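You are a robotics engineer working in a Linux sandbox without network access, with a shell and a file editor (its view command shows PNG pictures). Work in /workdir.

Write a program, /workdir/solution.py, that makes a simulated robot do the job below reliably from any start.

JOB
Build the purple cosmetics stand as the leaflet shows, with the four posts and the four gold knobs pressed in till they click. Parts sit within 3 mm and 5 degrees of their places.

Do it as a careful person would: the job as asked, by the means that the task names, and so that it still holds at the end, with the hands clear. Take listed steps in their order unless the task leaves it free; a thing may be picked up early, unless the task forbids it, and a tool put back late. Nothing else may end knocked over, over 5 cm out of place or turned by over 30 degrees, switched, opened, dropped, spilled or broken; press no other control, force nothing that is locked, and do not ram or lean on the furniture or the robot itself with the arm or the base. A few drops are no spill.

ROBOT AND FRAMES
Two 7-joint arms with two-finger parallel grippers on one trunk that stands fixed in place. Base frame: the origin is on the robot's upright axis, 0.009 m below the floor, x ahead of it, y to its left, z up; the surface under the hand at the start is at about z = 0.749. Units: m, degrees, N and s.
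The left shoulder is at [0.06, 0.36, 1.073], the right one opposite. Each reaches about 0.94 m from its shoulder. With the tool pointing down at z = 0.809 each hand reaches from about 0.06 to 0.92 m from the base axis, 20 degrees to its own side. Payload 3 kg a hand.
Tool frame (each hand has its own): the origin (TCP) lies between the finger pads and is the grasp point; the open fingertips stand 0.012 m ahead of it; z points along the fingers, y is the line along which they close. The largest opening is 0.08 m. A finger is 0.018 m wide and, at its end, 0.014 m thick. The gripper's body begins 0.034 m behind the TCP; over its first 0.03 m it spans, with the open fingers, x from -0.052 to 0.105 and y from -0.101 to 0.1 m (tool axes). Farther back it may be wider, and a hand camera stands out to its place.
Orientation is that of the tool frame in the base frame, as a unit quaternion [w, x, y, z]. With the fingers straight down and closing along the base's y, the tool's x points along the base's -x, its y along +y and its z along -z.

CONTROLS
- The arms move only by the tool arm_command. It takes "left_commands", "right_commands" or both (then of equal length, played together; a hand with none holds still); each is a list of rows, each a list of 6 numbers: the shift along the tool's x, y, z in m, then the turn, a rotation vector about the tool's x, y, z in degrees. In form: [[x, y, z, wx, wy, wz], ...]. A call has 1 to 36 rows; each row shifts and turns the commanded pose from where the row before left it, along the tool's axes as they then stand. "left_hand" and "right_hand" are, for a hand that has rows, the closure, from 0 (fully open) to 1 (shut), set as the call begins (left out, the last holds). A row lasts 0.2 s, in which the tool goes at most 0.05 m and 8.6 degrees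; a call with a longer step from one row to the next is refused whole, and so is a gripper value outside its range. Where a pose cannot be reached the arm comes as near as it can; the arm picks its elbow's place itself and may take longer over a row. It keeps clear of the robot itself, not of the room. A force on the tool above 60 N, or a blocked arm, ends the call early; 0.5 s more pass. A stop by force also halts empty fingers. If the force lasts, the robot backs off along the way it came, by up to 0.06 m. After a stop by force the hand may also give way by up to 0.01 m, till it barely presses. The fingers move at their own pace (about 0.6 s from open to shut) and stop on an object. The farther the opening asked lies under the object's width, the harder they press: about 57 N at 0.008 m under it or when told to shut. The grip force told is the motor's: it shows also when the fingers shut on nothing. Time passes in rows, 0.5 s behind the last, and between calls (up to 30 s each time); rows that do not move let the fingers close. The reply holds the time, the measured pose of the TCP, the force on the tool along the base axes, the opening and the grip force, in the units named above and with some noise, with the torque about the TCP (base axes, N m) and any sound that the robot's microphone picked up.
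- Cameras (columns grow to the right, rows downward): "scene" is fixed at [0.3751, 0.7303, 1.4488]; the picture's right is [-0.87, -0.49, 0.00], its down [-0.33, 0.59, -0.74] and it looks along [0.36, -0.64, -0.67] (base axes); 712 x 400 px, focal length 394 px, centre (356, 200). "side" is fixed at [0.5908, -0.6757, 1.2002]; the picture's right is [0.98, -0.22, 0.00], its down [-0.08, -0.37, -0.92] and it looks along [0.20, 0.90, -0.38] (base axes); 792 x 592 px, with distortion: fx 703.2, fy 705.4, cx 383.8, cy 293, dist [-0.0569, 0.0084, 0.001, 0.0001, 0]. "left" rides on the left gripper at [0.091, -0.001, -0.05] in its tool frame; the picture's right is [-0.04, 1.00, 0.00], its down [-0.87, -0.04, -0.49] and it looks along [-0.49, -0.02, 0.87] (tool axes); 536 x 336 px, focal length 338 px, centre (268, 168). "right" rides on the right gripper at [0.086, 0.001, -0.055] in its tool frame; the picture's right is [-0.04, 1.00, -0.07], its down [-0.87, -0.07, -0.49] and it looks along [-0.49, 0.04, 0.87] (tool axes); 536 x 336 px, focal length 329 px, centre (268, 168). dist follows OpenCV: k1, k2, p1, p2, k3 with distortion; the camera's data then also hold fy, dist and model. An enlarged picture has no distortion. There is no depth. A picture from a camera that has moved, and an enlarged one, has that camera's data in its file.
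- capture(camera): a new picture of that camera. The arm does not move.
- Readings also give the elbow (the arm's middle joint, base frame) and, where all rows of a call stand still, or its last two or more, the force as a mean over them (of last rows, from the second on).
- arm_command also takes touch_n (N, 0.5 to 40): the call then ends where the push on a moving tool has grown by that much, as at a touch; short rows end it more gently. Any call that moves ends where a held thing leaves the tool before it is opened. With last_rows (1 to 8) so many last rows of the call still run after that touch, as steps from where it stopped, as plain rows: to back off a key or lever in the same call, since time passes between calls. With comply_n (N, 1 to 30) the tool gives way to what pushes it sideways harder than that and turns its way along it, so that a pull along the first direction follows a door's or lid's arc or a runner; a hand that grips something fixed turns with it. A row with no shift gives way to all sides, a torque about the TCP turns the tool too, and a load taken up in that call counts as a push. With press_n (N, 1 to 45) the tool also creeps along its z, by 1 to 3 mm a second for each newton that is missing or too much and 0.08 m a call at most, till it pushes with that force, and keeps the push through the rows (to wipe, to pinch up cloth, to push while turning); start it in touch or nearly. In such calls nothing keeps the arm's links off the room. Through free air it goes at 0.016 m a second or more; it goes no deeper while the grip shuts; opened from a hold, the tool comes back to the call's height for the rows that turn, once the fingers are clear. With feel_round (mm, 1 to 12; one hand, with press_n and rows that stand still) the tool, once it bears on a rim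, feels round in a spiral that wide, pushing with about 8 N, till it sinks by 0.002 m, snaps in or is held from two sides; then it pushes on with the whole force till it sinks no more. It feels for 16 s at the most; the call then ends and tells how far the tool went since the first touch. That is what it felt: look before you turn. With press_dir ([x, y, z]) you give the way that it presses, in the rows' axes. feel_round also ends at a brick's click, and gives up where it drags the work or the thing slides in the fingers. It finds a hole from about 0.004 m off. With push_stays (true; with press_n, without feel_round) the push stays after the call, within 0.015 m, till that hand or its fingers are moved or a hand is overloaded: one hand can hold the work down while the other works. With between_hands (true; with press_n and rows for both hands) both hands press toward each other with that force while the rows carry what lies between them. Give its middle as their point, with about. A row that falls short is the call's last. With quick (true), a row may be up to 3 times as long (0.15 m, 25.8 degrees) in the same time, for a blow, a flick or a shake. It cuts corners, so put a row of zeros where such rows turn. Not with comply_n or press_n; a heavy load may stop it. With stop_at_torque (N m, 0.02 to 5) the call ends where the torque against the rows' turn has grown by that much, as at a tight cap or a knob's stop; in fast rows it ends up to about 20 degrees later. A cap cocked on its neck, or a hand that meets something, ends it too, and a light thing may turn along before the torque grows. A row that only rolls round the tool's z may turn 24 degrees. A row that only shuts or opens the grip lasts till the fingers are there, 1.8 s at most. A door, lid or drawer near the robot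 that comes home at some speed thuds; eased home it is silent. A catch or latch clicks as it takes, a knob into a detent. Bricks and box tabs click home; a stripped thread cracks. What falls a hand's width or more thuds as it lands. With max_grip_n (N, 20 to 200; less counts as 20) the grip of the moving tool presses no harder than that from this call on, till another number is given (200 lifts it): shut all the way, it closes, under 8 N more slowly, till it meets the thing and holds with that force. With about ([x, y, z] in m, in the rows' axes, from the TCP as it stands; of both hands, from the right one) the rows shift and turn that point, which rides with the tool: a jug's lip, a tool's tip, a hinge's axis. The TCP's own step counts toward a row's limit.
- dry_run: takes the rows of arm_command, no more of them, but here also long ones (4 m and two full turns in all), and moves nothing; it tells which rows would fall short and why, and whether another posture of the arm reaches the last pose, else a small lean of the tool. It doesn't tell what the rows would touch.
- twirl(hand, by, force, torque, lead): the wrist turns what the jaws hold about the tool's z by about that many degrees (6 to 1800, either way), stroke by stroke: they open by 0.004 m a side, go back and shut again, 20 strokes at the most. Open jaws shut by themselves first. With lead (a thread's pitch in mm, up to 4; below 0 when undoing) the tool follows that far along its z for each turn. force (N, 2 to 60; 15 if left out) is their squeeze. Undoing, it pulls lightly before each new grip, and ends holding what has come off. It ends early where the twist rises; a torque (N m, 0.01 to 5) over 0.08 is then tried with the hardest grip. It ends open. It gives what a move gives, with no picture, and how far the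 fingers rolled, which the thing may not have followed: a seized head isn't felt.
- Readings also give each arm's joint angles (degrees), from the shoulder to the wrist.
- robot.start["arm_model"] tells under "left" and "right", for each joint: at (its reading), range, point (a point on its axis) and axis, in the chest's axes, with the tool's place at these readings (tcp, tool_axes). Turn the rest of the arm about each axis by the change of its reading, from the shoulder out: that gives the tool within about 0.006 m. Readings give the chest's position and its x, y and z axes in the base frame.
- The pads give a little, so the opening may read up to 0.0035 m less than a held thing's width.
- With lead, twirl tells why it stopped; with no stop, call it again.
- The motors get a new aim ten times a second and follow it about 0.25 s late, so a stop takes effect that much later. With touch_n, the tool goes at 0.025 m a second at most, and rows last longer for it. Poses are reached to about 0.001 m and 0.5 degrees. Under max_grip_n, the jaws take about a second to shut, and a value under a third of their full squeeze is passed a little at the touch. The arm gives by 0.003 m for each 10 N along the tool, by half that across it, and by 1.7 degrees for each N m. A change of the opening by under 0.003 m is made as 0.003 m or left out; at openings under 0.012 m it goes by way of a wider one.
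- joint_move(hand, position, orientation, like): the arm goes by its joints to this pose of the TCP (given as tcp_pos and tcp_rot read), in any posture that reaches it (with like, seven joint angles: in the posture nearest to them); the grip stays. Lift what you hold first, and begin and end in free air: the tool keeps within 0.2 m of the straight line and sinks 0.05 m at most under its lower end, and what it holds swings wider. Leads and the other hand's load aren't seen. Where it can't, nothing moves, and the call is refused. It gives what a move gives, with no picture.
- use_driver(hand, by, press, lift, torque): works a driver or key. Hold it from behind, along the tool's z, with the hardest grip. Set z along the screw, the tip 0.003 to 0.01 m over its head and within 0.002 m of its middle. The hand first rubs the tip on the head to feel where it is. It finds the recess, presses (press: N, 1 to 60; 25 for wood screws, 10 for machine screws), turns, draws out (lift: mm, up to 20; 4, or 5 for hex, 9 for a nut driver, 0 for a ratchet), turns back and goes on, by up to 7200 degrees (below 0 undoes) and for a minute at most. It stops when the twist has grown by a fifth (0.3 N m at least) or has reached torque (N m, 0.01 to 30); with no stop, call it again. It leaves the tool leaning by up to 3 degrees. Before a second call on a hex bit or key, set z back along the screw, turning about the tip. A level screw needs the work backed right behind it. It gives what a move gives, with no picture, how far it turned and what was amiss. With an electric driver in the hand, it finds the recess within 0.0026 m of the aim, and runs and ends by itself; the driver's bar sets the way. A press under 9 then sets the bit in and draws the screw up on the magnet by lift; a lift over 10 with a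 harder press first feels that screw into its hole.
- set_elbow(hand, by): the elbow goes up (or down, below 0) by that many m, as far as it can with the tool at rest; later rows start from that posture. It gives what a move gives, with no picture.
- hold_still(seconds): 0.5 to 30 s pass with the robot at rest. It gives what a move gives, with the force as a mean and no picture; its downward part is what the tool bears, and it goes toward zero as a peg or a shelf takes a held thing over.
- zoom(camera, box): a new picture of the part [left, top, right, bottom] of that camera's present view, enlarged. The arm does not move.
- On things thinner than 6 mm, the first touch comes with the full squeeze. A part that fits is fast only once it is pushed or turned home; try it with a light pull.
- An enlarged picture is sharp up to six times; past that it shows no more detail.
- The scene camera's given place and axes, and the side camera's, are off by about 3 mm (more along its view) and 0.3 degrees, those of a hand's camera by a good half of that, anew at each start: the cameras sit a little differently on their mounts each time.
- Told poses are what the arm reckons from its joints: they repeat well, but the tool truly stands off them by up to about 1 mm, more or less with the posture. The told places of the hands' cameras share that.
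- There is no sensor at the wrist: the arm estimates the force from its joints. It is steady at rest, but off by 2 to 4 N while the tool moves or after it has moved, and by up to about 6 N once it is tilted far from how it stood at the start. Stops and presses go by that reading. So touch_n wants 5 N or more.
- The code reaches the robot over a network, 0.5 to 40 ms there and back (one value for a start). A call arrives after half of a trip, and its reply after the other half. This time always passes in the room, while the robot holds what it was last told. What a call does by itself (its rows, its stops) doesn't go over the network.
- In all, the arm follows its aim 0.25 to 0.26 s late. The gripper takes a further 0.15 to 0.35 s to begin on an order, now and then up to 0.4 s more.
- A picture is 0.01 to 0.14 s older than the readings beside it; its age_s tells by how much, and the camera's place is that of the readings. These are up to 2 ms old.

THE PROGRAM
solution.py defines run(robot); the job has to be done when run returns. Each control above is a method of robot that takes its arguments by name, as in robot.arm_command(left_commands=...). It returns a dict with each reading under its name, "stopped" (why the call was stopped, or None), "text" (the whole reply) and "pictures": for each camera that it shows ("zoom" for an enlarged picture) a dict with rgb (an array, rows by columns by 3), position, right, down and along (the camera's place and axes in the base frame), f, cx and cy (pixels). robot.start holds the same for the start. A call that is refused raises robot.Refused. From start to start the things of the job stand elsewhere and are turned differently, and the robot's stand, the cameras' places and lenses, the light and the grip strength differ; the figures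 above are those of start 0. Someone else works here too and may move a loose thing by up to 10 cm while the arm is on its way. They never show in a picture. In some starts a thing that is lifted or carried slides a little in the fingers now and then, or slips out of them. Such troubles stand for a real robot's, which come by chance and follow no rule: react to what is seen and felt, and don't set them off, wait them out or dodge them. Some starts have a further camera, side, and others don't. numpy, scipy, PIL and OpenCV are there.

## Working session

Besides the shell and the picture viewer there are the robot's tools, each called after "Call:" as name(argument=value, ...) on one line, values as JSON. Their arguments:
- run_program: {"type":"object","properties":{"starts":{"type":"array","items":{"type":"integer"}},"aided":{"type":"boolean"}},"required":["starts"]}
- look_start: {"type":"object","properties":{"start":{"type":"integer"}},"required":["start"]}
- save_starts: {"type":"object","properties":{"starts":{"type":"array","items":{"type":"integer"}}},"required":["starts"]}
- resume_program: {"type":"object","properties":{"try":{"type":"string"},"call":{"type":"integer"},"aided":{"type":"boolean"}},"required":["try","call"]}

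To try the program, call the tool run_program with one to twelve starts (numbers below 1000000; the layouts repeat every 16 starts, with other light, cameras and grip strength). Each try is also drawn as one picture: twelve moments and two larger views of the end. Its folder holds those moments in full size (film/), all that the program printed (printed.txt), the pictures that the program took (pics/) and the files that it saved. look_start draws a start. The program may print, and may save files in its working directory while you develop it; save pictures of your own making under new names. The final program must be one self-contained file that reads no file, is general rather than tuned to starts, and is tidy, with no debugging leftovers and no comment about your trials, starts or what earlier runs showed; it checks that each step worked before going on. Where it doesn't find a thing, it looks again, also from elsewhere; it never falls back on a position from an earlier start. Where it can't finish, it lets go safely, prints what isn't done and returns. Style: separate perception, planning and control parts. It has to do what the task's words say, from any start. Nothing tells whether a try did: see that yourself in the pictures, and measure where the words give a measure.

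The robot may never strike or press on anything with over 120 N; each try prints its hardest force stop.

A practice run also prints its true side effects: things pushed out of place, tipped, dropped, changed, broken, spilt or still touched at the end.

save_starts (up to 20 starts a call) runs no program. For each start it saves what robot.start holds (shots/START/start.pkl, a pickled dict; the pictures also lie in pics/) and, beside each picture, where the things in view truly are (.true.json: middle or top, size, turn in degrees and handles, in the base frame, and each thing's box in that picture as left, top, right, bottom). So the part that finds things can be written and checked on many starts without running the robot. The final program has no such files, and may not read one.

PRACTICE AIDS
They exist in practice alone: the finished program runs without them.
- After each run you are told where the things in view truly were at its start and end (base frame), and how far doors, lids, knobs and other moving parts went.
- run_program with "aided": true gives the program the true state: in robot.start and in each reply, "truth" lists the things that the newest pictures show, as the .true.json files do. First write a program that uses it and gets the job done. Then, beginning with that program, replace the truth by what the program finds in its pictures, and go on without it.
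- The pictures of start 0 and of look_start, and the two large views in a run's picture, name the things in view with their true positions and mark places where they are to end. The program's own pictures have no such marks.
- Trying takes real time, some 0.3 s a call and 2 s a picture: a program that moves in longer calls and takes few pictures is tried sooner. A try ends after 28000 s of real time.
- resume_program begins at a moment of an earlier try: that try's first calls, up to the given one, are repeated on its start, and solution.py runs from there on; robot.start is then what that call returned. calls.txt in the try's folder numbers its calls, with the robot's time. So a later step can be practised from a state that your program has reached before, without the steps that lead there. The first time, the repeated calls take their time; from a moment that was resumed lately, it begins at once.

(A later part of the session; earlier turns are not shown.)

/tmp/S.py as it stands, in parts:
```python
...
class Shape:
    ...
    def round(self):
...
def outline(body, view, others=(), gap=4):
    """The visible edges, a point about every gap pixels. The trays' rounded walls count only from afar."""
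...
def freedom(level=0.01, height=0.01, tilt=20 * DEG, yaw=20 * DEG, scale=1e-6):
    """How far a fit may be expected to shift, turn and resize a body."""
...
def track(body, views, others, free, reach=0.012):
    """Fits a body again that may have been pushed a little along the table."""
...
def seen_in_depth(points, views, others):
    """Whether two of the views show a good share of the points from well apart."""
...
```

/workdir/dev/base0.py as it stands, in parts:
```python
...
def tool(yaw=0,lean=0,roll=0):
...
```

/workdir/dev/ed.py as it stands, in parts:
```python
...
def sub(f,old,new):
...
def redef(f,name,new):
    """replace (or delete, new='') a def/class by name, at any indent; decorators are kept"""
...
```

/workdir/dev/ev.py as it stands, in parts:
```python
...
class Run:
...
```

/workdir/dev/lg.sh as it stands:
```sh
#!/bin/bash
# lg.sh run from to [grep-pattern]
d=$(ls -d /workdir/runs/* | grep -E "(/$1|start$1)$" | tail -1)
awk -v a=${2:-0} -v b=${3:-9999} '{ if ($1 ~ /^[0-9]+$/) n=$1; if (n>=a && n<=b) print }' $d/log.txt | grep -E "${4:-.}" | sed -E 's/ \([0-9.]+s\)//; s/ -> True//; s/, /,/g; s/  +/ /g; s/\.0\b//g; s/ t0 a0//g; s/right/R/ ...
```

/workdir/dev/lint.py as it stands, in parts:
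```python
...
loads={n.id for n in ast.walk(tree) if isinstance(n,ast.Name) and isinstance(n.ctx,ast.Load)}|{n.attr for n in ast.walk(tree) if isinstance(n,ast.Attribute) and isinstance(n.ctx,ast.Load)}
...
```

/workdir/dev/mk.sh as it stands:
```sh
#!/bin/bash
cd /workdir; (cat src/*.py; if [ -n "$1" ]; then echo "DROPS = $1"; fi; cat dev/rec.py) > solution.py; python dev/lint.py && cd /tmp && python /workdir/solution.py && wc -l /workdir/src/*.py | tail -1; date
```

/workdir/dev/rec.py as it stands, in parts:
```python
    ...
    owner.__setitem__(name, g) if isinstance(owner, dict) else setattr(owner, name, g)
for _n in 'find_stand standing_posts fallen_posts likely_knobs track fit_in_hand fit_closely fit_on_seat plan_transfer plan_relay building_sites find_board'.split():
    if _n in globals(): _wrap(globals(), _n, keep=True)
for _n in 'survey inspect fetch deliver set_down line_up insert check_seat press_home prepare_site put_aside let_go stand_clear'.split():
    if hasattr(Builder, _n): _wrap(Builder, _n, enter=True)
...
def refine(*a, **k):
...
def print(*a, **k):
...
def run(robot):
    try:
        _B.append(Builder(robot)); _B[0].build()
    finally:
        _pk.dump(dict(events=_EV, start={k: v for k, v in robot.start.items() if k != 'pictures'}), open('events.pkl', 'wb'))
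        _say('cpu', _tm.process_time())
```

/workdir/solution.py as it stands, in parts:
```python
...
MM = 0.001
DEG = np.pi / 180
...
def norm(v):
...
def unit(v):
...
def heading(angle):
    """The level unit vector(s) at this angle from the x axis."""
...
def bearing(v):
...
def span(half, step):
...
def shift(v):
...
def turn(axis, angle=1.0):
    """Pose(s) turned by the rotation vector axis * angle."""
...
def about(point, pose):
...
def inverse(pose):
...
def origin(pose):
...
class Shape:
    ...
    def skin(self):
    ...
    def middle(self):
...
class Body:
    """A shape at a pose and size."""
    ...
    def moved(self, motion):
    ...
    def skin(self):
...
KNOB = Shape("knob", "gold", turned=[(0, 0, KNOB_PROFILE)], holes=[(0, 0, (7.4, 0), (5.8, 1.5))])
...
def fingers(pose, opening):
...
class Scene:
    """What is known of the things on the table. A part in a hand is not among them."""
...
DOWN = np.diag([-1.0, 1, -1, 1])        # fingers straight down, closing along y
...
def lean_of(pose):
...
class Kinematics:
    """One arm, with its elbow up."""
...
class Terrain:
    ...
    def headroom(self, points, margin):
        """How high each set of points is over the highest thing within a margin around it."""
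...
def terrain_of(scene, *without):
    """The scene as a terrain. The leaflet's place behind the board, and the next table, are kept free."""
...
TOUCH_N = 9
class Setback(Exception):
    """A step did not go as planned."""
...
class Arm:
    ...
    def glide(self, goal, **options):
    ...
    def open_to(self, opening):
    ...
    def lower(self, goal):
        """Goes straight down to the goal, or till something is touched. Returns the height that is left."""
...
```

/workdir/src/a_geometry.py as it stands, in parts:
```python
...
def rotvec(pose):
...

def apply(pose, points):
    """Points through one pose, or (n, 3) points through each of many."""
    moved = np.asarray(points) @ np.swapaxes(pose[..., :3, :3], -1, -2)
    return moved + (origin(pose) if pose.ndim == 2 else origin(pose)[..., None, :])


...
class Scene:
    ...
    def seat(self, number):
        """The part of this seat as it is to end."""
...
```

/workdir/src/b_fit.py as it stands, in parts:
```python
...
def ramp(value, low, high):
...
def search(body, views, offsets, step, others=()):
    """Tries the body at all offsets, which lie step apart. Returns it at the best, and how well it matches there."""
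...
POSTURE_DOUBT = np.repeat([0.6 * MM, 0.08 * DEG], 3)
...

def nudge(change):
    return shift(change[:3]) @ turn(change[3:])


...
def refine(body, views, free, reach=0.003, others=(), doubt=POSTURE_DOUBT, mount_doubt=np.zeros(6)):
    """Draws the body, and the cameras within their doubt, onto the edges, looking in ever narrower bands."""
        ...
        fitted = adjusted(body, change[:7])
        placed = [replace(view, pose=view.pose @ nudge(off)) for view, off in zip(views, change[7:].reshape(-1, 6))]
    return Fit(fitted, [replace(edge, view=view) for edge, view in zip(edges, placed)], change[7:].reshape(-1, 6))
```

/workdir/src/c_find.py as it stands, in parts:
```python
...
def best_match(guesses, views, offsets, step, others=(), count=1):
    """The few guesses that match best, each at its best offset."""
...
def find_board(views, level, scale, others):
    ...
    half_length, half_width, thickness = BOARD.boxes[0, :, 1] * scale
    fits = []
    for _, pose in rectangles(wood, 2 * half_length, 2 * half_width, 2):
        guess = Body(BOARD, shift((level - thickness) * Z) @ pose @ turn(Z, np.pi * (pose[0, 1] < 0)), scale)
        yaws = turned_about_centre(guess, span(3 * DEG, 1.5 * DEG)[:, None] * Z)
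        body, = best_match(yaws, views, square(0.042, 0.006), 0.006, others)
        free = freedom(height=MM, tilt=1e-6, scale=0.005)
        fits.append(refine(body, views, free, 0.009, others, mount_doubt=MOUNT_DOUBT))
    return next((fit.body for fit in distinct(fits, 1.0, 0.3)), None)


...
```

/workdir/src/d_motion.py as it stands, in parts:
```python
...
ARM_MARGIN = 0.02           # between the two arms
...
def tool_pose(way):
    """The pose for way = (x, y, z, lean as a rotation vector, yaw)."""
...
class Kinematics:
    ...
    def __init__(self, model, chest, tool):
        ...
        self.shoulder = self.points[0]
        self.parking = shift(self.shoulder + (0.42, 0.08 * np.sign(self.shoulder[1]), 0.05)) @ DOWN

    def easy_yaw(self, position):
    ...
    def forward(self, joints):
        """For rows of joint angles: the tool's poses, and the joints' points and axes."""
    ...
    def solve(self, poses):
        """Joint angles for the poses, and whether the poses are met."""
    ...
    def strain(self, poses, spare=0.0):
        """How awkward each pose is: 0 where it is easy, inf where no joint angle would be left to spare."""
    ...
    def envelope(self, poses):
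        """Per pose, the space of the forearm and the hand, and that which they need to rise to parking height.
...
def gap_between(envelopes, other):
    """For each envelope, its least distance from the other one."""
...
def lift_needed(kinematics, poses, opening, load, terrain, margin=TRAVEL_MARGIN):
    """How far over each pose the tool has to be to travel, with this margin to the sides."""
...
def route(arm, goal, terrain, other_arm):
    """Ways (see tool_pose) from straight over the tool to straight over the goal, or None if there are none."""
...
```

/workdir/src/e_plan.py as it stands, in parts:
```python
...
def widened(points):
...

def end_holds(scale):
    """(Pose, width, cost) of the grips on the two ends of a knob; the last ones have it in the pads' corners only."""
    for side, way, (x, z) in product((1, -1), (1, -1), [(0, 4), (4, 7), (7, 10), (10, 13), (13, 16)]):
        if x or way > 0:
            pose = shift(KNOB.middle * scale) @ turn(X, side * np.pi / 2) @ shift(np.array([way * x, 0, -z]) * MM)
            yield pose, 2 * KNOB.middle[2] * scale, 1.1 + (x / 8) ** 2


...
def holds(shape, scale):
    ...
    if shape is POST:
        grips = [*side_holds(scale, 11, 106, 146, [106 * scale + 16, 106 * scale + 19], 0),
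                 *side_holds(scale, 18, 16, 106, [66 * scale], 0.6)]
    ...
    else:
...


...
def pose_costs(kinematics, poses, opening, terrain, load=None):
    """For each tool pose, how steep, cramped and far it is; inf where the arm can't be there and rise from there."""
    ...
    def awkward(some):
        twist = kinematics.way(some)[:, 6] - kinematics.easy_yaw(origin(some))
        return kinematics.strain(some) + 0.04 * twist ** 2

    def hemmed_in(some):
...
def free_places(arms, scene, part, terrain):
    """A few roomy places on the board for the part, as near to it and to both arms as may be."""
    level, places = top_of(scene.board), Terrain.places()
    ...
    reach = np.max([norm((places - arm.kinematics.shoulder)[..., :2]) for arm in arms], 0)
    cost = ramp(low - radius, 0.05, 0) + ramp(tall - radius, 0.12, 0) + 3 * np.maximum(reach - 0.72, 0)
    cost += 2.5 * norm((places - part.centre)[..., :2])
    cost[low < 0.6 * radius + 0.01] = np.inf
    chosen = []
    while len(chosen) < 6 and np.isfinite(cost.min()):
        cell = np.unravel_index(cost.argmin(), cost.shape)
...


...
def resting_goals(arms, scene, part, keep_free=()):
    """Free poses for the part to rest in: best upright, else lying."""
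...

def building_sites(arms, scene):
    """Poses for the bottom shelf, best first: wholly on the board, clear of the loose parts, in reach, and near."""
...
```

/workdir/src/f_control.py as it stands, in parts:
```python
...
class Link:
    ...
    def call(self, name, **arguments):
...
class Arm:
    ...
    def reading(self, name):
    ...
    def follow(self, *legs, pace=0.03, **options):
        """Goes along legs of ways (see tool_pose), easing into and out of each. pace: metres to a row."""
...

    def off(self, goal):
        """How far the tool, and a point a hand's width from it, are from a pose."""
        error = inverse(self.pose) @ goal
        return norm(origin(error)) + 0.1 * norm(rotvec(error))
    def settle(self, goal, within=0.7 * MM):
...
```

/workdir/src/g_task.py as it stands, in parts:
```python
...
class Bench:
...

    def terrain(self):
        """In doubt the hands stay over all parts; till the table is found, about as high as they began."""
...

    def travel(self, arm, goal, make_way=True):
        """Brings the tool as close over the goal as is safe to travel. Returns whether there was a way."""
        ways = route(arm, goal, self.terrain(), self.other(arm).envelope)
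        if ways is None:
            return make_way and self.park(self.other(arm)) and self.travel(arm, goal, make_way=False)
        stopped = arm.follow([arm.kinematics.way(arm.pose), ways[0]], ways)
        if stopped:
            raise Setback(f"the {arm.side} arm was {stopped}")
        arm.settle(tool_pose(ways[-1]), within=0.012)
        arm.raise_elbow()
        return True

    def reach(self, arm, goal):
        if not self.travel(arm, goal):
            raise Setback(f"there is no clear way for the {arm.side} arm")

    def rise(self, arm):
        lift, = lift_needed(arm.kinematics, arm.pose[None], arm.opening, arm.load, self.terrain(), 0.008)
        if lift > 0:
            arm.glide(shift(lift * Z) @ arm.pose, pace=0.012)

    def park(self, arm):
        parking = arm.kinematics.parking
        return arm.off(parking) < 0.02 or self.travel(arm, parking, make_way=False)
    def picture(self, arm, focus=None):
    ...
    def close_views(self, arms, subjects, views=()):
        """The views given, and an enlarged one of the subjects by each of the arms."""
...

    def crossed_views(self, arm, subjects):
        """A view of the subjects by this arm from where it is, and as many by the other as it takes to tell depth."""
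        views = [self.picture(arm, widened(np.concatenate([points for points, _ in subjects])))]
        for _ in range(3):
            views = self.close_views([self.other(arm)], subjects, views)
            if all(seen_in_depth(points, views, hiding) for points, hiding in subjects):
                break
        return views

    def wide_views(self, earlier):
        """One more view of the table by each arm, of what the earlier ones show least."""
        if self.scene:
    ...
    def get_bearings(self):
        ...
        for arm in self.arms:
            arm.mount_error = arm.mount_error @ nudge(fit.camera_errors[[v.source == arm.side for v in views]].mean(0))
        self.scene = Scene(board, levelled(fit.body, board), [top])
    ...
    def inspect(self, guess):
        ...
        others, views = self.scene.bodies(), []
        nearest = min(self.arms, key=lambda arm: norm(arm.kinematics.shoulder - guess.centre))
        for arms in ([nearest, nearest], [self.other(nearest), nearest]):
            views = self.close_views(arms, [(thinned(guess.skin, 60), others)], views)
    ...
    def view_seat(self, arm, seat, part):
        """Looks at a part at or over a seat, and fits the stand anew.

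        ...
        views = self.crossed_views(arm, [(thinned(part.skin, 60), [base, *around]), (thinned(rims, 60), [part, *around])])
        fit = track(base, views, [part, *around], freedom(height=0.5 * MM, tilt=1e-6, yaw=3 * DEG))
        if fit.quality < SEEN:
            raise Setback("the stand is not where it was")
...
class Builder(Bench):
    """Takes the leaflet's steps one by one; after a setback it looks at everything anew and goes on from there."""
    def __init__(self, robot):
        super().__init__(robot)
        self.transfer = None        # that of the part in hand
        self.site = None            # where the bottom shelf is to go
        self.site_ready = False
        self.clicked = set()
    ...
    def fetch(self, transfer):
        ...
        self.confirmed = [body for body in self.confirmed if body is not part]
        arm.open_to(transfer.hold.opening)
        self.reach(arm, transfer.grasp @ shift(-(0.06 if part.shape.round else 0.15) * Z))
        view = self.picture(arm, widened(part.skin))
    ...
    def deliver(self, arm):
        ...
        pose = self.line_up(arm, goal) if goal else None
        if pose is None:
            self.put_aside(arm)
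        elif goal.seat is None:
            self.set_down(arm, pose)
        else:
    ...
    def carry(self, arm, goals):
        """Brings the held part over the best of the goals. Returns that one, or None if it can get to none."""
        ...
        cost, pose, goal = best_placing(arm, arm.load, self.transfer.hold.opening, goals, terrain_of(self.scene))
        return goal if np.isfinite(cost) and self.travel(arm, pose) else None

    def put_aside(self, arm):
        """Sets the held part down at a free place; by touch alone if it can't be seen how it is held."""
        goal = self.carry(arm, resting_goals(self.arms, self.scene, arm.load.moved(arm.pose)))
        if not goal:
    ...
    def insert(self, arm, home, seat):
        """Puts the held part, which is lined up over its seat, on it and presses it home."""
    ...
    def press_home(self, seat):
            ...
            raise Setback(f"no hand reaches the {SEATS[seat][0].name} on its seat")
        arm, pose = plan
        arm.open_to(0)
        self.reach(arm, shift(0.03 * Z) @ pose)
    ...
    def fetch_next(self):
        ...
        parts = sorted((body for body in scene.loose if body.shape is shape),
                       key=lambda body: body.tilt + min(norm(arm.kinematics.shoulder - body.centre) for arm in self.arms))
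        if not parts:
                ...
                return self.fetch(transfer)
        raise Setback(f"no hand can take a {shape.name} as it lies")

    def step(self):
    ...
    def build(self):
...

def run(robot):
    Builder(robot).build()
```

View /tmp/m.png

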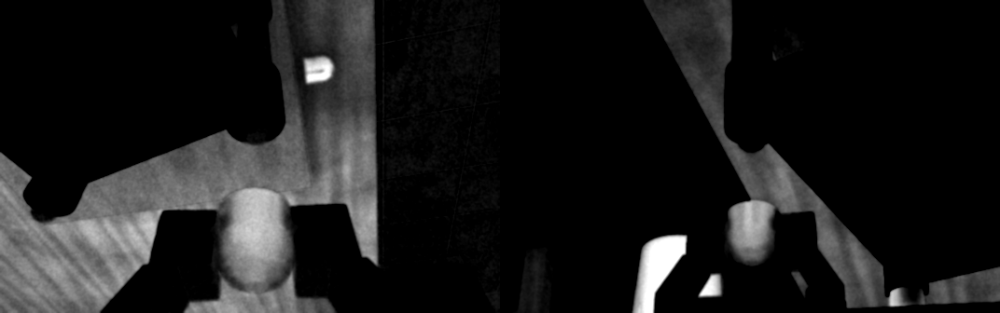

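```bash
cd /workdir && cat > /tmp/e.py <<'E'
import sys; sys.path.insert(0,'/workdir/dev')
from ed import *
sub('c_find.py','''    fits = []
    for turns in ([0.0], span(36 * DEG, (6 if part.shape is KNOB else 2) * DEG)):
        guesses = [part.moved(about(origin(tool), turn(tool[:3, 1], angle))) for angle in turns]
        fits += [refine(body, views, free, 0.003, others, doubt=POSTURE_DOUBT / 4)
                 for body in best_match(guesses, views, slides, 0.002, others, count=2)]
        if fits[0].quality > 0.6:
            break
    return max(fits, key=lambda fit: fit.quality + 0.05 * (fit is fits[0]))
''','''
    def best_fit(guesses):
        fits = [refine(body, views, free, 0.003, others, doubt=POSTURE_DOUBT / 4) for body in guesses]
        return max(fits, key=lambda fit: fit.quality)

    sunk = [part.moved(shift(-depth * Z)) for depth in np.arange(0, 0.013, 0.003)]
    slid = best_fit([*sunk, search(part, views, slides, 0.002, others)[0]])
    if slid.quality > 0.6:
        return slid
    turns = span(36 * DEG, (6 if part.shape is KNOB else 2) * DEG)
    guesses = [part.moved(about(origin(tool), turn(tool[:3, 1], angle))) for angle in turns]
    turned = best_fit(best_match(guesses, views, slides, 0.002, others, count=3))
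    return turned if turned.quality > slid.quality + 0.05 else slid
''')
sub('e_plan.py','[106 * scale + 16, 106 * scale + 19]','[106 * scale + 18.5, 106 * scale + 21]')
redef('e_plan.py','end_holds','''def end_holds(scale):
    """(Pose, width, cost) of the grips on the two ends of a knob."""
    for side, (x, z) in product((1, -1), [(0, 4), (3, 6), (-3, 6), (6, 9), (-6, 9)]):
        pose = shift(KNOB.middle * scale) @ turn(X, side * np.pi / 2) @ shift(np.array([x, 0, -z]) * MM)
        yield pose, 2 * KNOB.middle[2] * scale, 1.1 + (x / 8) ** 2
''')
sub('e_plan.py','''def building_sites(arms, scene):''','''FORK = 0.012        # the opening with which the fingers push a part along


def plan_nudge(arm, scene, part):
    """The tool's first and last pose in a push with the fingertips that brings a part nearer or into the open."""
    terrain, top = terrain_of(scene, part), part.skin[:, 2].max()

    def hardship(move):
        crowding = sum(terrain.headroom(part.skin + move, margin * MM) < -0.003 for margin in (4, 8, 14, 24))
        return 0.3 * crowding + 12 * max(0, norm((part.centre + move - arm.kinematics.shoulder)[:2]) - 0.76)

    strokes, costs, shares = [], [], np.linspace(0, 1, 13)[:, None, None]
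    for angle, length in product(np.arange(0, 360, 15) * DEG, (0.03, 0.06)):
        way = heading(angle)
        gain = hardship(0 * way) - hardship(length * way) - 2 * length
        if gain <= 0 or np.abs(terrain.headroom(part.skin + shares[2:] * length * way, 0)).max() > 0.003:
            continue
        for yaw, pitch in product(np.arange(0, 360, 90) * DEG, span(45 * DEG, 7.5 * DEG)):
            pose = turn(Z, angle + yaw) @ turn(Y, pitch) @ DOWN
            tips = fingers(pose, FORK).skin
            ends = tips[tips[:, 2] < tips[:, 2].min() + 0.015]
            place = part.centre - ends.mean(0)
            place += way * (np.min(part.skin @ way) - np.max((ends + place) @ way) - 0.003)
            place += Z * (0.0025 - terrain.headroom(tips + place + shares * length * way, 2 * MM).min())
            overlap = top - np.min(tips[:, 2] + place[2])
            if overlap > 0.003:
                strokes.append(shift([place, place + (length + 0.003) * way]) @ pose)
                costs.append(ramp(overlap, 0.012, 0) - 3 * gain)
    for poses in zip(*strokes):
        costs = costs + pose_costs(arm.kinematics, np.array(poses), FORK, terrain)
    return strokes[np.argmin(costs)] if np.isfinite(costs).any() else None


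def building_sites(arms, scene):''')
sub('g_task.py','goal = self.carry(arm, resting_goals(self.arms, self.scene, arm.load.moved(arm.pose)))','goal = self.carry(arm, resting_goals([arm], self.scene, arm.load.moved(arm.pose)))')
sub('e_plan.py','''    cost = ramp(low - radius, 0.05, 0) + ramp(tall - radius, 0.12, 0) + 3 * np.maximum(reach - 0.72, 0)
''','''    cost = ramp(low - radius, 0.05, 0) + 2 * ramp(tall - radius, 0.12, 0) + 6 * np.maximum(reach - 0.72, 0)
''')
sub('e_plan.py','as near to it and to both arms as may be','as near to it and to the arms as may be')
sub('e_plan.py','while len(chosen) < 6 and','while len(chosen) < 9 and')
sub('g_task.py','''        raise Setback(f"no hand can take a {shape.name} as it lies")
''','''        if not any(self.nudge(part) for part in parts if part.shape.round):
            raise Setback(f"no hand can take a {shape.name} as it lies")

    def nudge(self, part):
        """Pushes a part that can't be gripped to a better place. Returns whether there was a way to."""
        arm = self.nearest(part)
        stroke = plan_nudge(arm, self.scene, part)
        if stroke is None:
            return False
        first, last = stroke
        self.confirmed = [body for body in self.confirmed if body is not part]
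        arm.open_to(FORK)
        self.reach(arm, first)
        if arm.lower(first) > 0.003:
            raise Setback(f"the {arm.side} hand met something beside the {part.shape.name}")
        arm.glide(last, pace=0.003, touch_n=TOUCH_N)
        arm.glide(shift(0.005 * unit(origin(first - last))) @ arm.pose)
        self.in_doubt = True
        return True
''')
sub('g_task.py','''        nearest = min(self.arms, key=lambda arm: norm(arm.kinematics.shoulder - guess.centre))
''','''        nearest = self.nearest(guess)
''')
sub('g_task.py','''    def terrain(self):''','''    def nearest(self, body):
        return min(self.arms, key=lambda arm: norm(arm.kinematics.shoulder - body.centre))

    def terrain(self):''')
sub('g_task.py','''key=lambda body: body.tilt + min(norm(arm.kinematics.shoulder - body.centre) for arm in self.arms))''','''key=lambda body: body.tilt + norm(self.nearest(body).kinematics.shoulder - body.centre))''')
sub('/workdir/dev/rec.py','plan_relay building_sites','plan_relay plan_nudge building_sites')
sub('/workdir/dev/rec.py','put_aside let_go','nudge put_aside let_go')
sub('/workdir/dev/rec.py','''        _B.append(Builder(robot)); _B[0].build()
''','''        _B.append(_resumed(robot) if 'RESUME' in globals() else Builder(robot)); _B[0].build()
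''')
sub('/workdir/dev/rec.py','''def run(robot):
''','''def _resumed(robot):
    d = _pk.loads(RESUME); now = dict(robot.start); robot.start = {**d['start'], **now}
    b = Builder(robot)
    def un(x):
        if isinstance(x, tuple) and x[0] == 'Body': return Body(next(v for v in globals().values() if isinstance(v, Shape) and v.name == x[1][1]), x[2], x[3])
        return [un(y) for y in x] if isinstance(x, list) else x
    for arm, packed in zip(b.arms, d['arms']):
        R = b.link.readings; b.link.readings = d['start']
        chest = shift(R['chest position']); chest[:3, :3] = np.transpose(R['chest axes'])
        arm.kinematics = Kinematics(R['arm_model'][arm.side], chest, arm.pose); b.link.readings = R
        arm.mount_error = inverse(arm.told_mount) @ packed[5]; arm.cast = d['casts'][arm.side]
    robot.start = d['start']
    b.scene = Scene(*[un(y) for y in d['scene'][1:]]); b.in_doubt = False; b.site_ready = True
    b.clicked = set(b.scene.home); b.confirmed = [p for p in b.scene.loose if p.shape is KNOB]
    exec(d['code'], globals(), {'b': b})
    return b
def run(robot):
''')
E
python /tmp/e.py; sed -i 's/def nudge(change):/def small_motion(change):/; s/view.pose @ nudge(off)/view.pose @ small_motion(off)/' src/b_fit.py; sed -i 's/arm.mount_error @ nudge(/arm.mount_error @ small_motion(/' src/g_task.py
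cat > dev/res.py <<'E'
# res.py run event_no_of_a_plan_transfer ["python code"]: makes solution.py resumable at that event's call
import sys,pickle
d=pickle.load(open(f'/workdir/runs/{sys.argv[1]}/events.pkl','rb')); name,a,k=d['events'][int(sys.argv[2])]
assert name.startswith('plan_'); casts={}
for n,x,_ in d['events']:
    if n=='find_stand':
        for v in x[0]: casts[v[1]]=v[7]
blob=pickle.dumps(dict(start=d['start'],arms=a[0],scene=a[1],casts=casts,code=sys.argv[3] if len(sys.argv)>3 else ''))
open('/workdir/solution.py','a').write('RESUME = %r\n'%blob)
E
dev/mk.sh; cat > /tmp/t.py <<'E'
import sys,time; sys.path.insert(0,'/workdir/dev')
from ev import *
for run,n in (('023_start1',78),('023_start1',105)):
    r=Run(run); arms,scene,part,goals=r[n]; t=time.time(); s=plan_nudge(arms[1],scene,part); print(time.time()-t,part.centre)
    if s is not None: print(origin(s),lean_of(s)/DEG,bearing(s[0][:3,2])/DEG,bearing(s[0][:3,0])/DEG, terrain_of(scene).headroom(fingers(s[0],FORK).skin,0))
E
python /tmp/t.py
```

```text
  2112 total
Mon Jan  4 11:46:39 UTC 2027
0.5504953861236572 [ 0.9259 -0.2591  0.7614]
[[ 0.9133 -0.2217  0.7817]
 [ 0.9218 -0.2536  0.7817]] [30. 30.] 14.999999999999961 14.999999999999964 0.0024999999999999467
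0.40885353088378906 [ 0.9281 -0.251   0.763 ]
[[ 0.9158 -0.2146  0.7817]
 [ 0.9244 -0.2465  0.7817]] [30. 30.] 14.999999999999961 14.999999999999964 0.0024999999999999467
```

```bash
cd /workdir && dev/mk.sh && python dev/res.py 023_start1 78 "b.nudge(max(b.scene.loose,key=lambda p:p.centre[0]))"; sed -n '357,359p' runs/023_start1/calls.txt
```

```text
  2112 total
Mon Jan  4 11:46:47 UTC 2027
357 676.1 s arm_command
358 676.1 s zoom
359 706.4 s arm_command
```

Call:
resume_program(try="023_start1", call=358)

```text
start 1: the program ran to its end; ended at 2259 s after 601 calls; force stops 0; side effects: none; picture: runs/024_start1/film.png
truly, at the start (base frame, m): bottom shelf middle [0.727, 0.003, 0.781], turned 174.0 degrees; top shelf middle [0.737, 0.257, 0.781], turned -153.0 degrees; stand post middle [0.787, -0.109, 0.84], turned -15.0 degrees; stand post middle [0.83, -0.108, 0.84], turned 179.0 degrees; stand post middle [0.791, -0.18, 0.84], turned -59.0 degrees; stand post middle [0.861, -0.192, 0.84], turned -56.0 degrees; post knob middle [0.603, 0.113, 0.777], turned 137.0 degrees; post knob middle [0.926, -0.259, 0.761], turned -16.0 degrees; post knob middle [0.784, -0.287, 0.762], turned -29.0 degrees; post knob middle [0.625, -0.213, 0.777], turned -77.0 degrees; stand board middle [0.756, 0.034, 0.763], turned -84.0 degrees
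truly, at the end (base frame, m): bottom shelf middle [0.73, 0.002, 0.781], turned 174.0 degrees; top shelf middle [0.73, 0.002, 0.906], turned 174.0 degrees; stand post middle [0.64, 0.07, 0.857], turned 29.0 degrees; stand post middle [0.82, -0.065, 0.857], turned -164.0 degrees; stand post middle [0.628, -0.044, 0.857], turned -44.0 degrees; stand post middle [0.832, 0.049, 0.857], turned -85.0 degrees; post knob middle [0.82, -0.065, 0.935], turned -147.0 degrees; post knob middle [0.67, -0.192, 0.776], turned -90.0 degrees; post knob middle [0.628, -0.044, 0.935], turned 80.0 degrees; post knob middle [0.64, 0.07, 0.935], turned -129.0 degrees
Setback: the stand is not where it was.
Setback: the stand is not where it was.
Setback: the right hand did not get where it was sent.
Setback: the right hand did not get where it was sent.
Setback: the knob slipped out of the right hand.
Setback: the right hand did not get where it was sent.
Setback: the knob slipped out of the right hand.
Setback: the right hand did not get where it was sent.
Setback: there is no clear way for the left arm.
Setback: there is no clear way for the left arm.
Setback: there is no clear way for the left arm.
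Setback: there is no clear way for the left arm.
Setback: there is no clear way for the left arm.
Setback: there is no clear way for the left arm.
Setback: there is no clear way for the left arm.
Setback: there is no clear way for the left arm.
Setback: the left hand did not get where it was sent.
Setback: there is no clear way for the left arm.
Setback: there is no clear way for the left arm.
Setback: there is no clear way for the left arm.
Setback: there is no clear way for the left arm.
Not done; still to be put on and pressed home: 1 x knob.
```

```bash
cd /workdir; W=200 dev/lg.sh 024_start1 0 100000 'Setback|fetch|nudge|fit_closely|put_aside|set_down|insert|press_home' | head -60
```

```text
 2 0 nudge knob@[925.9,-259.1,761.4] t89 a-106.4
 2 0 #0 plan_nudge R knob@[925.9,-259.1,761.4] t89 a-106.4 -> 
 30 743.6 #3 fit_closely knob@[928.6,-271.9,766] t0 a24.6 board@[755.5,34.6,757.1] t0 a-84.3 -> Fit(q0.79 n[207,264] knob@[932.7,-274.8,761.9] t89.6 a-104.8)
 30 743.6 fetch Transfer(c9.65 R knob@[932.7,-274.8,761.9] t89.6 a-104.8 hold[3,6,12.3] pitch90 op41 grasp P[931.5,-274.4,768.5] l37.5 y165.5 goal [670,-174,776] seat None)
 55 818.9 set_down R P[674.6,-185.8,782.4] l7.6 y-176.7
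 77 869.5 #13 fit_closely knob@[671.3,-185.9,772.5] t0 a93.8 board@[755.5,34.6,757.1] t0 a-84.3 -> Fit(q0.79 n[239,266] knob@[669.9,-186.2,776.4] t89.7 a-87)
 77 869.5 fetch Transfer(c1.65 R knob@[669.9,-186.2,776.4] t89.7 a-87 hold[6,0,18] pitch60 op39 grasp P[670.2,-191.9,782.4] l29.7 y93 goal [627,-44,923] seat 5)
 105 914.3 PRINT Setback: the stand is not where it was.
 131 960.2 PRINT Setback: the stand is not where it was.
 142 1020.8 PRINT Setback: the R hand did not get where it was sent.
 155 1052.9 PRINT Setback: the R hand did not get where it was sent.
 165 1076.4 PRINT Setback: the knob slipped out of the R hand.
 168 1083.3 PRINT Setback: the R hand did not get where it was sent.
 182 1112.2 #30 fit_closely knob@[839.1,-257.2,762.2] board@[755.5,34.6,757.1] t0 a-84.3 -> Fit(q0.70 n[202,212] knob@[833.9,-254.4,762.3] t90.1 a158.3)
 182 1112.2 fetch Transfer(c9.04 R knob@[783.7,-287,763] t179.9 a-156.4 hold[6,0,3] pitch150 op39 grasp P[782.3,-292.8,772.3] l29.9 y76.1 goal [644,-247,776] seat None)
 193 1167.6 PRINT Setback: the knob slipped out of the R hand.
 196 1176.5 PRINT Setback: the R hand did not get where it was sent.
 210 1203.6 #40 fit_closely knob@[686.3,-305.4,762.2] board@[755.5,34.6,757.1] t0 a-84.3 -> Fit(q0.78 n[241,195] knob@[686.8,-303.6,762.1] t89.6 a61.8)
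 216 1217.7 #41 fit_closely knob@[710.7,68.5,904.7] t0 a174.6 board@[755.5,34.6,757.1] t0 a-84.3 -> Fit(q0.47 n[117,138] knob@[684.2,55.5,888.4] t41.3 a-96.6)
 221 1233.5 #42 fit_closely knob@[710.7,68.5,904.7] t0 a174.6 board@[755.5,34.6,757.1] t0 a-84.3 -> Fit(q0.31 n[281,286,210,258] knob@[714.8,75.2,911.3] t148.2 a83.5)
 221 1233.5 fetch Transfer(c1.61 R knob@[686.8,-303.6,762.1] t89.6 a61.8 hold[-6,0,16] pitch60 op39 grasp P[688.6,-300.4,768.2] l29.6 y61.8 goal [627,-45,923] seat 5)
 243 1270.3 insert R P[626.9,-52,939.2] l60.4 y90.4 5
 253 1282.3 nudge knob@[833.9,-254.4,762.3] t90.1 a158.3
 253 1282.3 #54 plan_nudge R knob@[833.9,-254.4,762.3] t90.1 a158.3 -> 
 279 1360.8 #57 fit_closely knob@[792.7,-2.6,779.5] t0 a47.6 board@[755.5,34.6,757.1] t0 a-84.3 -> Fit(q0.26 n[305,165] knob@[806.7,-16.8,794.6] t48.9 a27.2)
 283 1371.8 #58 fit_closely knob@[822.7,-277.8,766.5] t0 a66.3 board@[755.5,34.6,757.1] t0 a-84.3 -> Fit(q0.76 n[211,196] knob@[821.7,-275.6,761.9] t90.1 a149.7)
 283 1371.8 fetch Transfer(c7.62 R knob@[821.7,-275.6,761.9] t90.1 a149.7 hold[3,0,3] pitch90 op39 grasp P[829.7,-280.3,764.9] l0.1 y-30.3 goal [682,-184,776] seat None)
 309 1436.8 set_down R P[679.2,-183.9,780.2] l0.4 y0.2
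 331 1485.5 #67 fit_closely knob@[636.3,-25.5,904.5] t0 a178.1 board@[755.5,34.6,757.1] t0 a-84.3 -> Fit(q0.74 n[76,75] knob@[628.4,-44.3,924.8] t158.9 a140.7)
 337 1503.2 #68 fit_closely knob@[841.3,574.4,759] t0 a174.5 board@[755.5,34.6,757.1] t0 a-84.3 -> Fit(q0.15 n[278,171] knob@[842,577.5,764.5] t110.1 a-173.3)
 341 1515.2 #69 fit_closely knob@[673.4,-190.5,774.1] t0 a-47.3 board@[755.5,34.6,757.1] t0 a-84.3 -> Fit(q0.80 n[261,231] knob@[669.4,-192.4,776.8] t89.6 a-179.6)
 341 1515.2 fetch Transfer(c1.90 L knob@[669.4,-192.4,776.8] t89.6 a-179.6 hold[-6,0,18] pitch45 op39 grasp P[663.7,-192.4,782.8] l44.6 y-179.6 goal [833,49,923] seat 7)
 344 1526.8 PRINT Setback: there is no clear way for the L arm.
 360 1565.9 #73 fit_closely knob@[674.9,-191.4,776.6] board@[755.5,34.6,757.1] t0 a-84.3 -> Fit(q0.73 n[215,207] knob@[669.5,-192.6,776.7] t90 a-179.5)
 360 1565.9 fetch Transfer(c1.90 L knob@[669.5,-192.6,776.7] t90 a-179.5 hold[-6,0,18] pitch45 op39 grasp P[663.8,-192.6,782.7] l45 y-179.5 goal [832,50,923] seat 7)
 363 1578.1 PRINT Setback: there is no clear way for the L arm.
 376 1609.5 #77 fit_closely knob@[674.3,-193.1,776.6] board@[755.5,34.6,757.1] t0 a-84.3 -> Fit(q0.76 n[207,249] knob@[669.4,-192.3,776.9] t89.6 a-179.4)
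 376 1609.5 fetch Transfer(c1.90 L knob@[669.4,-192.3,776.9] t89.6 a-179.4 hold[-6,0,18] pitch45 op39 grasp P[663.7,-192.4,783] l44.6 y-179.4 goal [832,48,923] seat 7)
 380 1627.1 PRINT Setback: there is no clear way for the L arm.
 394 1658.8 #81 fit_closely knob@[673.3,-192.8,776.6] board@[755.5,34.6,757.1] t0 a-84.3 -> Fit(q0.77 n[207,271] knob@[669.1,-192.2,776.3] t89.7 a-179.5)
 394 1658.8 fetch Transfer(c1.90 L knob@[669.1,-192.2,776.3] t89.7 a-179.5 hold[-6,0,18] pitch45 op39 grasp P[663.4,-192.2,782.3] l44.7 y-179.5 goal [833,48,923] seat 7)
 397 1674.9 PRINT Setback: there is no clear way for the L arm.
 410 1706 #85 fit_closely knob@[670.6,-192.8,776.6] board@[755.5,34.6,757.1] t0 a-84.3 -> Fit(q0.77 n[207,272] knob@[669.3,-192.1,776.5] t89.7 a-179.6)
 410 1706 fetch Transfer(c1.90 L knob@[669.3,-192.1,776.5] t89.7 a-179.6 hold[-6,0,18] pitch45 op39 grasp P[663.7,-192.2,782.5] l44.7 y-179.6 goal [832,49,923] seat 7)
 412 1720.5 PRINT Setback: there is no clear way for the L arm.
 427 1753.2 #89 fit_closely knob@[664.4,78.2,907.2] t0 a17.1 board@[755.5,34.6,757.1] t0 a-84.3 -> Fit(q0.75 n[114,48] knob@[640,69.6,934.7] t0.5 a-175)
 431 1764.8 #90 fit_closely knob@[401.3,-202.5,768.8] t0 a-128 board@[755.5,34.6,757.1] t0 a-84.3 -> Fit(q0.41 n[266,227] knob@[398.5,-191.6,768] t47.3 a-174.3)
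 437 1782.1 #91 fit_closely knob@[401.3,-202.5,768.8] t0 a-128 board@[755.5,34.6,757.1] t0 a-84.3 -> Fit(q0.26 n[262,275,233,226] knob@[387.1,-190.2,781.8] t48.3 a-174.4)
 441 1794.7 #92 fit_closely knob@[671,-193.2,776.6] board@[755.5,34.6,757.1] t0 a-84.3 -> Fit(q0.73 n[205,207] knob@[669.5,-192.5,776.6] t90 a-179.6)
 441 1794.7 fetch Transfer(c1.90 L knob@[669.5,-192.5,776.6] t90 a-179.6 hold[-6,0,18] pitch45 op39 grasp P[663.8,-192.6,782.6] l45 y-179.6 goal [832,49,923] seat 7)
 443 1805.5 PRINT Setback: there is no clear way for the L arm.
 459 1841.7 #96 fit_closely knob@[673.3,-190.4,774] t0 a85.1 board@[755.5,34.6,757.1] t0 a-84.3 -> Fit(q0.73 n[214,208] knob@[669.4,-192.5,776.6] t89.9 a-179.5)
 459 1841.7 fetch Transfer(c1.90 L knob@[669.4,-192.5,776.6] t89.9 a-179.5 hold[-6,0,18] pitch45 op39 grasp P[663.7,-192.5,782.7] l44.9 y-179.5 goal [832,50,923] seat 7)
 462 1854.3 PRINT Setback: there is no clear way for the L arm.
 475 1885.6 #100 fit_closely knob@[673.6,-190.3,776.6] board@[755.5,34.6,757.1] t0 a-84.3 -> Fit(q0.76 n[207,248] knob@[669.5,-192.4,776.6] t89.6 a-179.5)
 475 1885.6 fetch Transfer(c1.90 L knob@[669.5,-192.4,776.6] t89.6 a-179.5 hold[-6,0,18] pitch45 op39 grasp P[663.8,-192.4,782.7] l44.6 y-179.5 goal [832,49,923] seat 7)
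 478 1902.5 PRINT Setback: there is no clear way for the L arm.
 492 1938.1 PRINT Setback: the L hand did not get where it was sent.
 507 1974.4 #106 fit_closely knob@[673.5,-190.4,774] t0 a-93.4 board@[755.5,34.6,757.1] t0 a-84.3 -> Fit(q0.77 n[213,275] knob@[669.4,-192.3,776.6] t89.7 a-179.5)
 507 1974.4 fetch Transfer(c1.90 L knob@[669.4,-192.3,776.6] t89.7 a-179.5 hold[-6,0,18] pitch45 op39 grasp P[663.7,-192.3,782.6] l44.7 y-179.5 goal [832,50,923] seat 7)
```

```bash
cd /workdir && W=230 dev/lg.sh 024_start1 88 106; echo ...; W=260 dev/lg.sh 024_start1 131 168 | grep -v '^ *)' | head -30; echo ...;  W=230 dev/lg.sh 024_start1 341 344 | tail -7
```

```text
 88 895 lower R P[670.5,-191.5,782.4] l29.7 y92.8 -> 0.0005
 89 896.1 . arm_command R [0.6709,-0.1911,0.7826] F [2.27,1.69,-0.69] w 0.0217 21.5 
 90 897.2 . arm_command R [0.6709,-0.1911,0.7826] F [2.21,1.59,-0.9] w 0.0217 20.9 
 91 898.6 deliver R
 92 904.2 travel R P[624.6,-38.8,940.5] l60 y113.7
 92 904.2 line_up R
 96 908.8 travel L P[676.2,207.6,1296.4] l14.7 y-97.8
 97 908.8 #16 track top shelf@[729,2,906.1] t0 a173.7 -> Fit(q0.69 n[0,88,88,0] top shelf@[727.5,4.6,906] t0 a173.8)
 97 908.8 #17 fit_in_hand knob@[626.2,-43.5,978.2] t0.3 a120.5 P[623.7,-38.2,983.8] l60.3 y113.8 -> Fit(q0.87 n[128,0,0,1] knob@[626.4,-43.9,978] t0.1 a150.5)
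 101 914.3 lower R P[622.8,-36.3,963.6] l60.2 y113.9 -> 0.0003
 105 914.3 #18 track top shelf@[727.5,4.6,906.1] t0 a173.8 -> Fit(q0.07 n[16,0,0,0] top shelf@[716,-6.8,906.1] t0 a173.7)
 105 914.3 PRINT Setback: the stand is not where it was.
 106 916.3 survey 
...
 131 960.2 #23 track top shelf@[729.4,2.4,906.1] t0 a173.8 -> Fit(q0.06 n[19,0,0,0] top shelf@[717.7,-8.6,906.1] t0 a173.7)
 131 960.2 PRINT Setback: the stand is not where it was.
 132 962.2 survey 
 133 970.4 travel R P[454.3,28.9,1190.3] l13.9 y-0.9
 135 975.2 travel L P[625.1,364.8,1141.5] l3.5 y-37.8
 137 979.5 travel L P[664,665.5,1099.3] l28.5 y-77.5
 140 986 . set_elbow R [0.6734,-0.3987,1.106] F [3,0.8,-1.5] w 0.0216 21.2 [116.3,-13.1,-119,107,1,59.8,-63.6] OOR
 140 986 travel R P[673.9,-398.4,1101.1] l13.9 y59.1
 141 986 #24 find_stand -> Scene(bottom shelf@[729.1,1.7,780.7] t0 a173.7 seated[0,1,2,3,4,6,8] home[0,1,2,3,4,6,8]
 141 986 #25 likely_knobs board@[755.5,34.6,757.1] t0 a-84.3 -> [784,-287,770] [663,73,905] [648,546,760] [399,-191,769]
 141 986 deliver R
 142 1020.8 . arm_command R [0.631,-0.0843,0.985] F [0.4,0.1,0.4] w 0.0213 21.3 OOR
 142 1020.8 PRINT Setback: the R hand did not get where it was sent.
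 143 1021.8 survey 
 145 1030.7 . set_elbow R [0.4537,0.0295,1.1888] F [-0.7,1,-1] w 0.0213 20.8 [137.5,-36.5,-70.1,108.9,-47.7,83.1,76.7] 
 145 1030.7 travel R P[454.3,28.9,1190.3] l13.9 y-0.9
 148 1035.5 travel L P[593.9,281.6,1247.5] l3.5 y-37.8
 151 1042.2 . set_elbow R [0.6745,-0.3975,1.1044] F [0.2,-0.2,-1.2] w 0.0213 20.9 [102.2,-51.8,-86,103.6,-43.9,73.1,-35.4] 
 151 1042.2 travel R P[673.9,-398.4,1101.1] l13.9 y59.1
 152 1042.2 #26 find_stand -> Scene(bottom shelf@[729,1.9,780.7] t0 a173.7 seated[0,1,2,3,4,6,8] home[0,1,2,3,4,6,8]
 152 1042.2 #27 likely_knobs board@[755.5,34.6,757.1] t0 a-84.3 -> [785,-287,770] [688,-38,760] [663,73,905] [646,534,762]
 152 1042.2 deliver R
 154 1047.9 . set_elbow L [0.4795,0.4388,1.1322] F [1.9,-0.4,1] w 0.0799 0 [9.6,-24.4,-17.8,133.4,-7.6,70.5,-3.8] OOR
 154 1047.9 travel L P[480,440,1123] l0 y-0
 155 1052.9 . arm_command R [0.6309,-0.0832,0.9847] F [1.3,1.5,-0.6] w 0.0213 21.2 OOR
 155 1052.9 PRINT Setback: the R hand did not get where it was sent.
 156 1053.9 survey 
 158 1062.7 . set_elbow R [0.4541,0.0279,1.1902] F [1.5,1.2,-1.1] w 0.0213 20.9 [137.9,-38,-69.6,108.9,-49,84,77] 
 158 1062.7 travel R P[454.3,28.9,1190.3] l13.9 y-0.9
 160 1066.4 travel L P[559.4,419.9,1096.5] l14.7 y-37.8
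...
 341 1515.2 fetch Transfer(c1.90 L knob@[669.4,-192.4,776.8] t89.6 a-179.6 hold[-6,0,18] pitch45 op39 grasp P[663.7,-192.4,782.8] l44.6 y-179.6 goal [833,49,923] seat 7)
 344 1526.8 . set_elbow R [0.4795,-0.4388,1.1244] F [1.4,1.5,-0.9] w 0.0798 0 [8.5,-24.2,-16.9,134.6,-7.5,69,-4] OOR
 344 1526.8 travel R P[480,-440,1123] l0 y-0
 344 1526.8 travel L P[621.6,-192.8,825.5] l44.6 y-179.6 -> False
 344 1526.8 travel L P[621.6,-192.8,825.5] l44.6 y-179.6 -> False
 344 1526.8 PRINT Setback: there is no clear way for the L arm.
 344 1526.8 survey 
```

```bash
cd /workdir && python - <<'E'
import re,glob
for d in sorted(glob.glob('runs/02[2-4]_*')):
    out=[]
    n=0
    for l in open(d+'/log.txt'):
        if 'set_elbow' in l:
            n+=1
            j=[float(x) for x in re.findall(r'\[([^\]]*)\]',l)[2].split(',')]
            if abs(j[2])>35 or 'out of reach' not in l: out.append((l.split()[0],l.split()[4][0],[round(x) for x in j[:3]],'' if 'out of reach' in l else 'moved'))
    print(d,n,out[:14])
E
grep -m2 set_elbow runs/024_start1/log.txt | cut -c1-400; W=230 dev/lg.sh 024_start1 106 122 'travel|set_elbow'
```

```text
runs/022_start1 20 [('419', 'l', [19, 26, -45], ''), ('464', 'l', [-9, 41, -42], '')]
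runs/022_start12 10 []
runs/023_start0 36 [('40', 'r', [31, 15, 46], ''), ('332', 'l', [41, -32, 12], 'moved')]
runs/023_start1 29 [('377', 'r', [48, 14, -59], ''), ('419', 'r', [25, -21, 31], 'moved'), ('467', 'r', [44, 12, -54], ''), ('478', 'r', [59, -9, -84], 'moved'), ('564', 'r', [41, 11, -51], '')]
runs/023_start3 34 [('21', 'l', [16, -14, -21], 'moved'), ('45', 'l', [-7, 15, 36], ''), ('127', 'l', [77, 8, -52], ''), ('142', 'l', [25, -19, -42], ''), ('202', 'l', [71, -15, -59], '')]
runs/023_start4 63 []
runs/024_start1 83 [('114', 'r', [42, 11, -53], ''), ('140', 'r', [116, -13, -119], ''), ('145', 'r', [138, -36, -70], 'moved'), ('151', 'r', [102, -52, -86], 'moved'), ('158', 'r', [138, -38, -70], 'moved'), ('175', 'r', [74, -61, -78], 'moved'), ('178', 'r', [138, -19, -138], ''), ('181', 'r', [158, -31, -128], ''), ('185', 'r', [140, -55, -133], 'moved'), ('188', 'r', [164, -50, -158], ''), ('200', 'l', [99, -7, -112], ''), ('203', 'r', [74, -61, -78], 'moved'), ('206', 'r', [114, -14, -113], ''), ('209', 'r', [140, 11, -120], '')]
  15  711.9      . set_elbow right [0.3617, 0.0281, 1.1051] F [3.0, 0.8, -2.4] w 0.0799 0.1 [33.4, -19.6, 23.3, 138.5, -21.9, 46.1, 70.9] {'right hand out of reach, approached as far as the arm can': 'row 1'}
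  23  731.2      . set_elbow left [0.6637, 0.6662, 1.1053] F [0.3, 0.0, -0.3] w 0.0799 0.0 [-17.3, 36.5, -27.1, 64.2, 38.0, 100.4, -119.5] {'left hand out of reach, approached as far as the arm can': 'row 1'}
 107 924.4 travel R P[454.3,28.9,1190.3] l13.9 y-0.9
 109 928.9 travel L P[625.1,364.8,1141.5] l3.5 y-37.8
 111 933.2 travel L P[664,665.5,1099.3] l28.5 y-77.5
 114 939.6 . set_elbow R [0.673,-0.3995,1.1047] F [1.1,1.5,-1] w 0.0216 21.1 [42.3,11.4,-52.8,105.7,24.4,64.2,-78.7] OOR
 114 939.6 travel R P[673.9,-398.4,1101.1] l13.9 y59.1
 117 948.7 . set_elbow R [0.6252,-0.0383,0.9838] F [1.5,-0.6,-1.6] w 0.0216 21.2 [65.8,39.3,-28,88.9,-40,80.4,-57.1] OOR
 117 948.7 travel R P[624.2,-38.4,940.6] l60.2 y113.8
 120 953.1 travel L P[689.7,285.3,1224.6] l28.5 y-97.5
 122 954.7 travel L P[689.7,285.3,1224.6] l28.5 y-97.5
```

```bash
cd /workdir && cat > /tmp/e.py <<'E'
import sys; sys.path.insert(0,'/workdir/dev')
from ed import *
redef('f_control.py','raise_elbow','''    def take_posture(self, joints):
        self.link.call("joint_move", hand=self.side, position=self.reading("tcp_pos").tolist(),
                       orientation=self.reading("tcp_rot").tolist(), like=np.degrees(joints).tolist())
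''')
redef('f_control.py','off','''    def off(self, goal):
        return pose_gap(self.pose, goal)
''')
sub('a_geometry.py','''def apply(pose, points):''','''def pose_gap(a, b):
    """How far two poses are apart, at a hand's width from their origins."""
    error = inverse(a) @ b
    return norm(origin(error)) + 0.1 * norm(rotvec(error))


def apply(pose, points):''')
redef('g_task.py','travel','''    def travel(self, arm, goal, make_way=True):
        """Brings the tool as close over the goal as is safe to travel. Returns whether there was a way."""
        self.unwind(arm)
        ways = route(arm, goal, self.terrain(), self.other(arm).envelope)
        if ways is None:
            return make_way and self.park(self.other(arm)) and self.travel(arm, goal, make_way=False)
        stopped = arm.follow([arm.kinematics.way(arm.pose), ways[0]], ways)
        if stopped:
            raise Setback(f"the {arm.side} arm was {stopped}")
        self.unwind(arm)
        arm.settle(tool_pose(ways[-1]), within=0.012)
        return True

    def unwind(self, arm):
        """The shoulder's joints wind up against each other over many moves; where there is room, this undoes it."""
        kinematics, joints = arm.kinematics, np.radians(arm.reading("joint angles"))
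        wanted = kinematics.solve(arm.pose[None])[0][0]
        if np.abs(joints - wanted)[:3].max() > 35 * DEG:
            sway = kinematics.forward(np.linspace(joints, wanted, 12))[0]
            if (lift_needed(kinematics, sway, arm.opening, arm.load, self.terrain()).max() < 0.01
                    and gap_between(kinematics.envelope(sway), self.other(arm).envelope).min() > ARM_MARGIN):
                arm.take_posture(wanted)
''')
redef('g_task.py','crossed_views','''    def crossed_views(self, arm, subjects):
        """A view of the subjects by this arm from where it is, and as many more as it takes to tell depth."""
        views, other = [self.picture(arm, widened(np.concatenate([points for points, _ in subjects])))], self.other(arm)
        for viewer in (other, other if arm.load else arm, other):
            view = self.close_views([viewer], subjects, views)[-1]
            if all(norm(view.eye - earlier.eye) > 0.02 for earlier in views):
                views.append(view)
            if all(seen_in_depth(points, views, hiding) for points, hiding in subjects):
                break
        return views
''')
sub('g_task.py','''        fit = track(base, views, [part, *around], freedom(height=0.5 * MM, tilt=1e-6, yaw=3 * DEG))
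''','''        if sum(len(outline(base, view, [part, *around]).local) for view in views) < 100:
            return views, scene.seat(seat), [base, *around]
        fit = track(base, views, [part, *around], freedom(height=0.5 * MM, tilt=1e-6, yaw=3 * DEG))
''')
sub('g_task.py','"""Looks at a part at or over a seat, and fits the stand anew.','"""Looks at a part at or over a seat, and fits the stand anew unless the hand hides it.')
sub('d_motion.py','''(0.42, 0.08 * np.sign(self.shoulder[1]), 0.05)) @ DOWN
''','''(0.42, 0.2 * np.sign(self.shoulder[1]), 0.05)) @ DOWN
        self.shunned = []       # tool poses with which a step has failed
''')
sub('e_plan.py','''        return kinematics.strain(some) + 0.04 * twist ** 2
''','''        failures = sum(ramp(pose_gap(some, pose), 0.07, 0.02) for pose in kinematics.shunned)
        return kinematics.strain(some) + 0.04 * twist ** 2 + 0.5 * failures ** 3
''')
sub('g_task.py','''        arm.open_to(transfer.hold.opening)
        self.reach(arm, transfer.grasp @''','''        self.aim = arm, transfer.grasp
        arm.open_to(transfer.hold.opening)
        self.reach(arm, transfer.grasp @''')
sub('g_task.py','''        return goal if np.isfinite(cost) and self.travel(arm, pose) else None
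''','''        self.aim = arm, pose
        return goal if np.isfinite(cost) and self.travel(arm, pose) else None
''')
sub('g_task.py','''        if pose is None:
            self.put_aside(arm)
''','''        if pose is None:
            self.shun_aim()
            self.put_aside(arm)
''')
sub('g_task.py','''        arm, pose = plan
''','''        arm, pose = self.aim = plan
''')
sub('g_task.py','''        first, last = stroke
''','''        first, last = stroke
        self.aim = arm, first
''')
sub('g_task.py','''        self.transfer = None        # that of the part in hand
''','''        self.transfer = None        # that of the part in hand
        self.aim = None             # the arm and the tool pose that the present step works with
''')
redef('g_task.py','attempt','''    def shun_aim(self):
        if self.aim:
            arm, pose = self.aim
            arm.kinematics.shunned.append(pose)

    def attempt(self, action, *arguments):
        self.aim = None
        try:
            action(*arguments)
        except Setback as setback:
            print(f"Setback: {setback}.")
            self.in_doubt = True
            self.shun_aim()
''')
E
python /tmp/e.py; dev/mk.sh && python dev/res.py 023_start1 78 "b.nudge(max(b.scene.loose,key=lambda p:p.centre[0]))"
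```

```text
  2143 total
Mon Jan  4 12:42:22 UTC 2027
```

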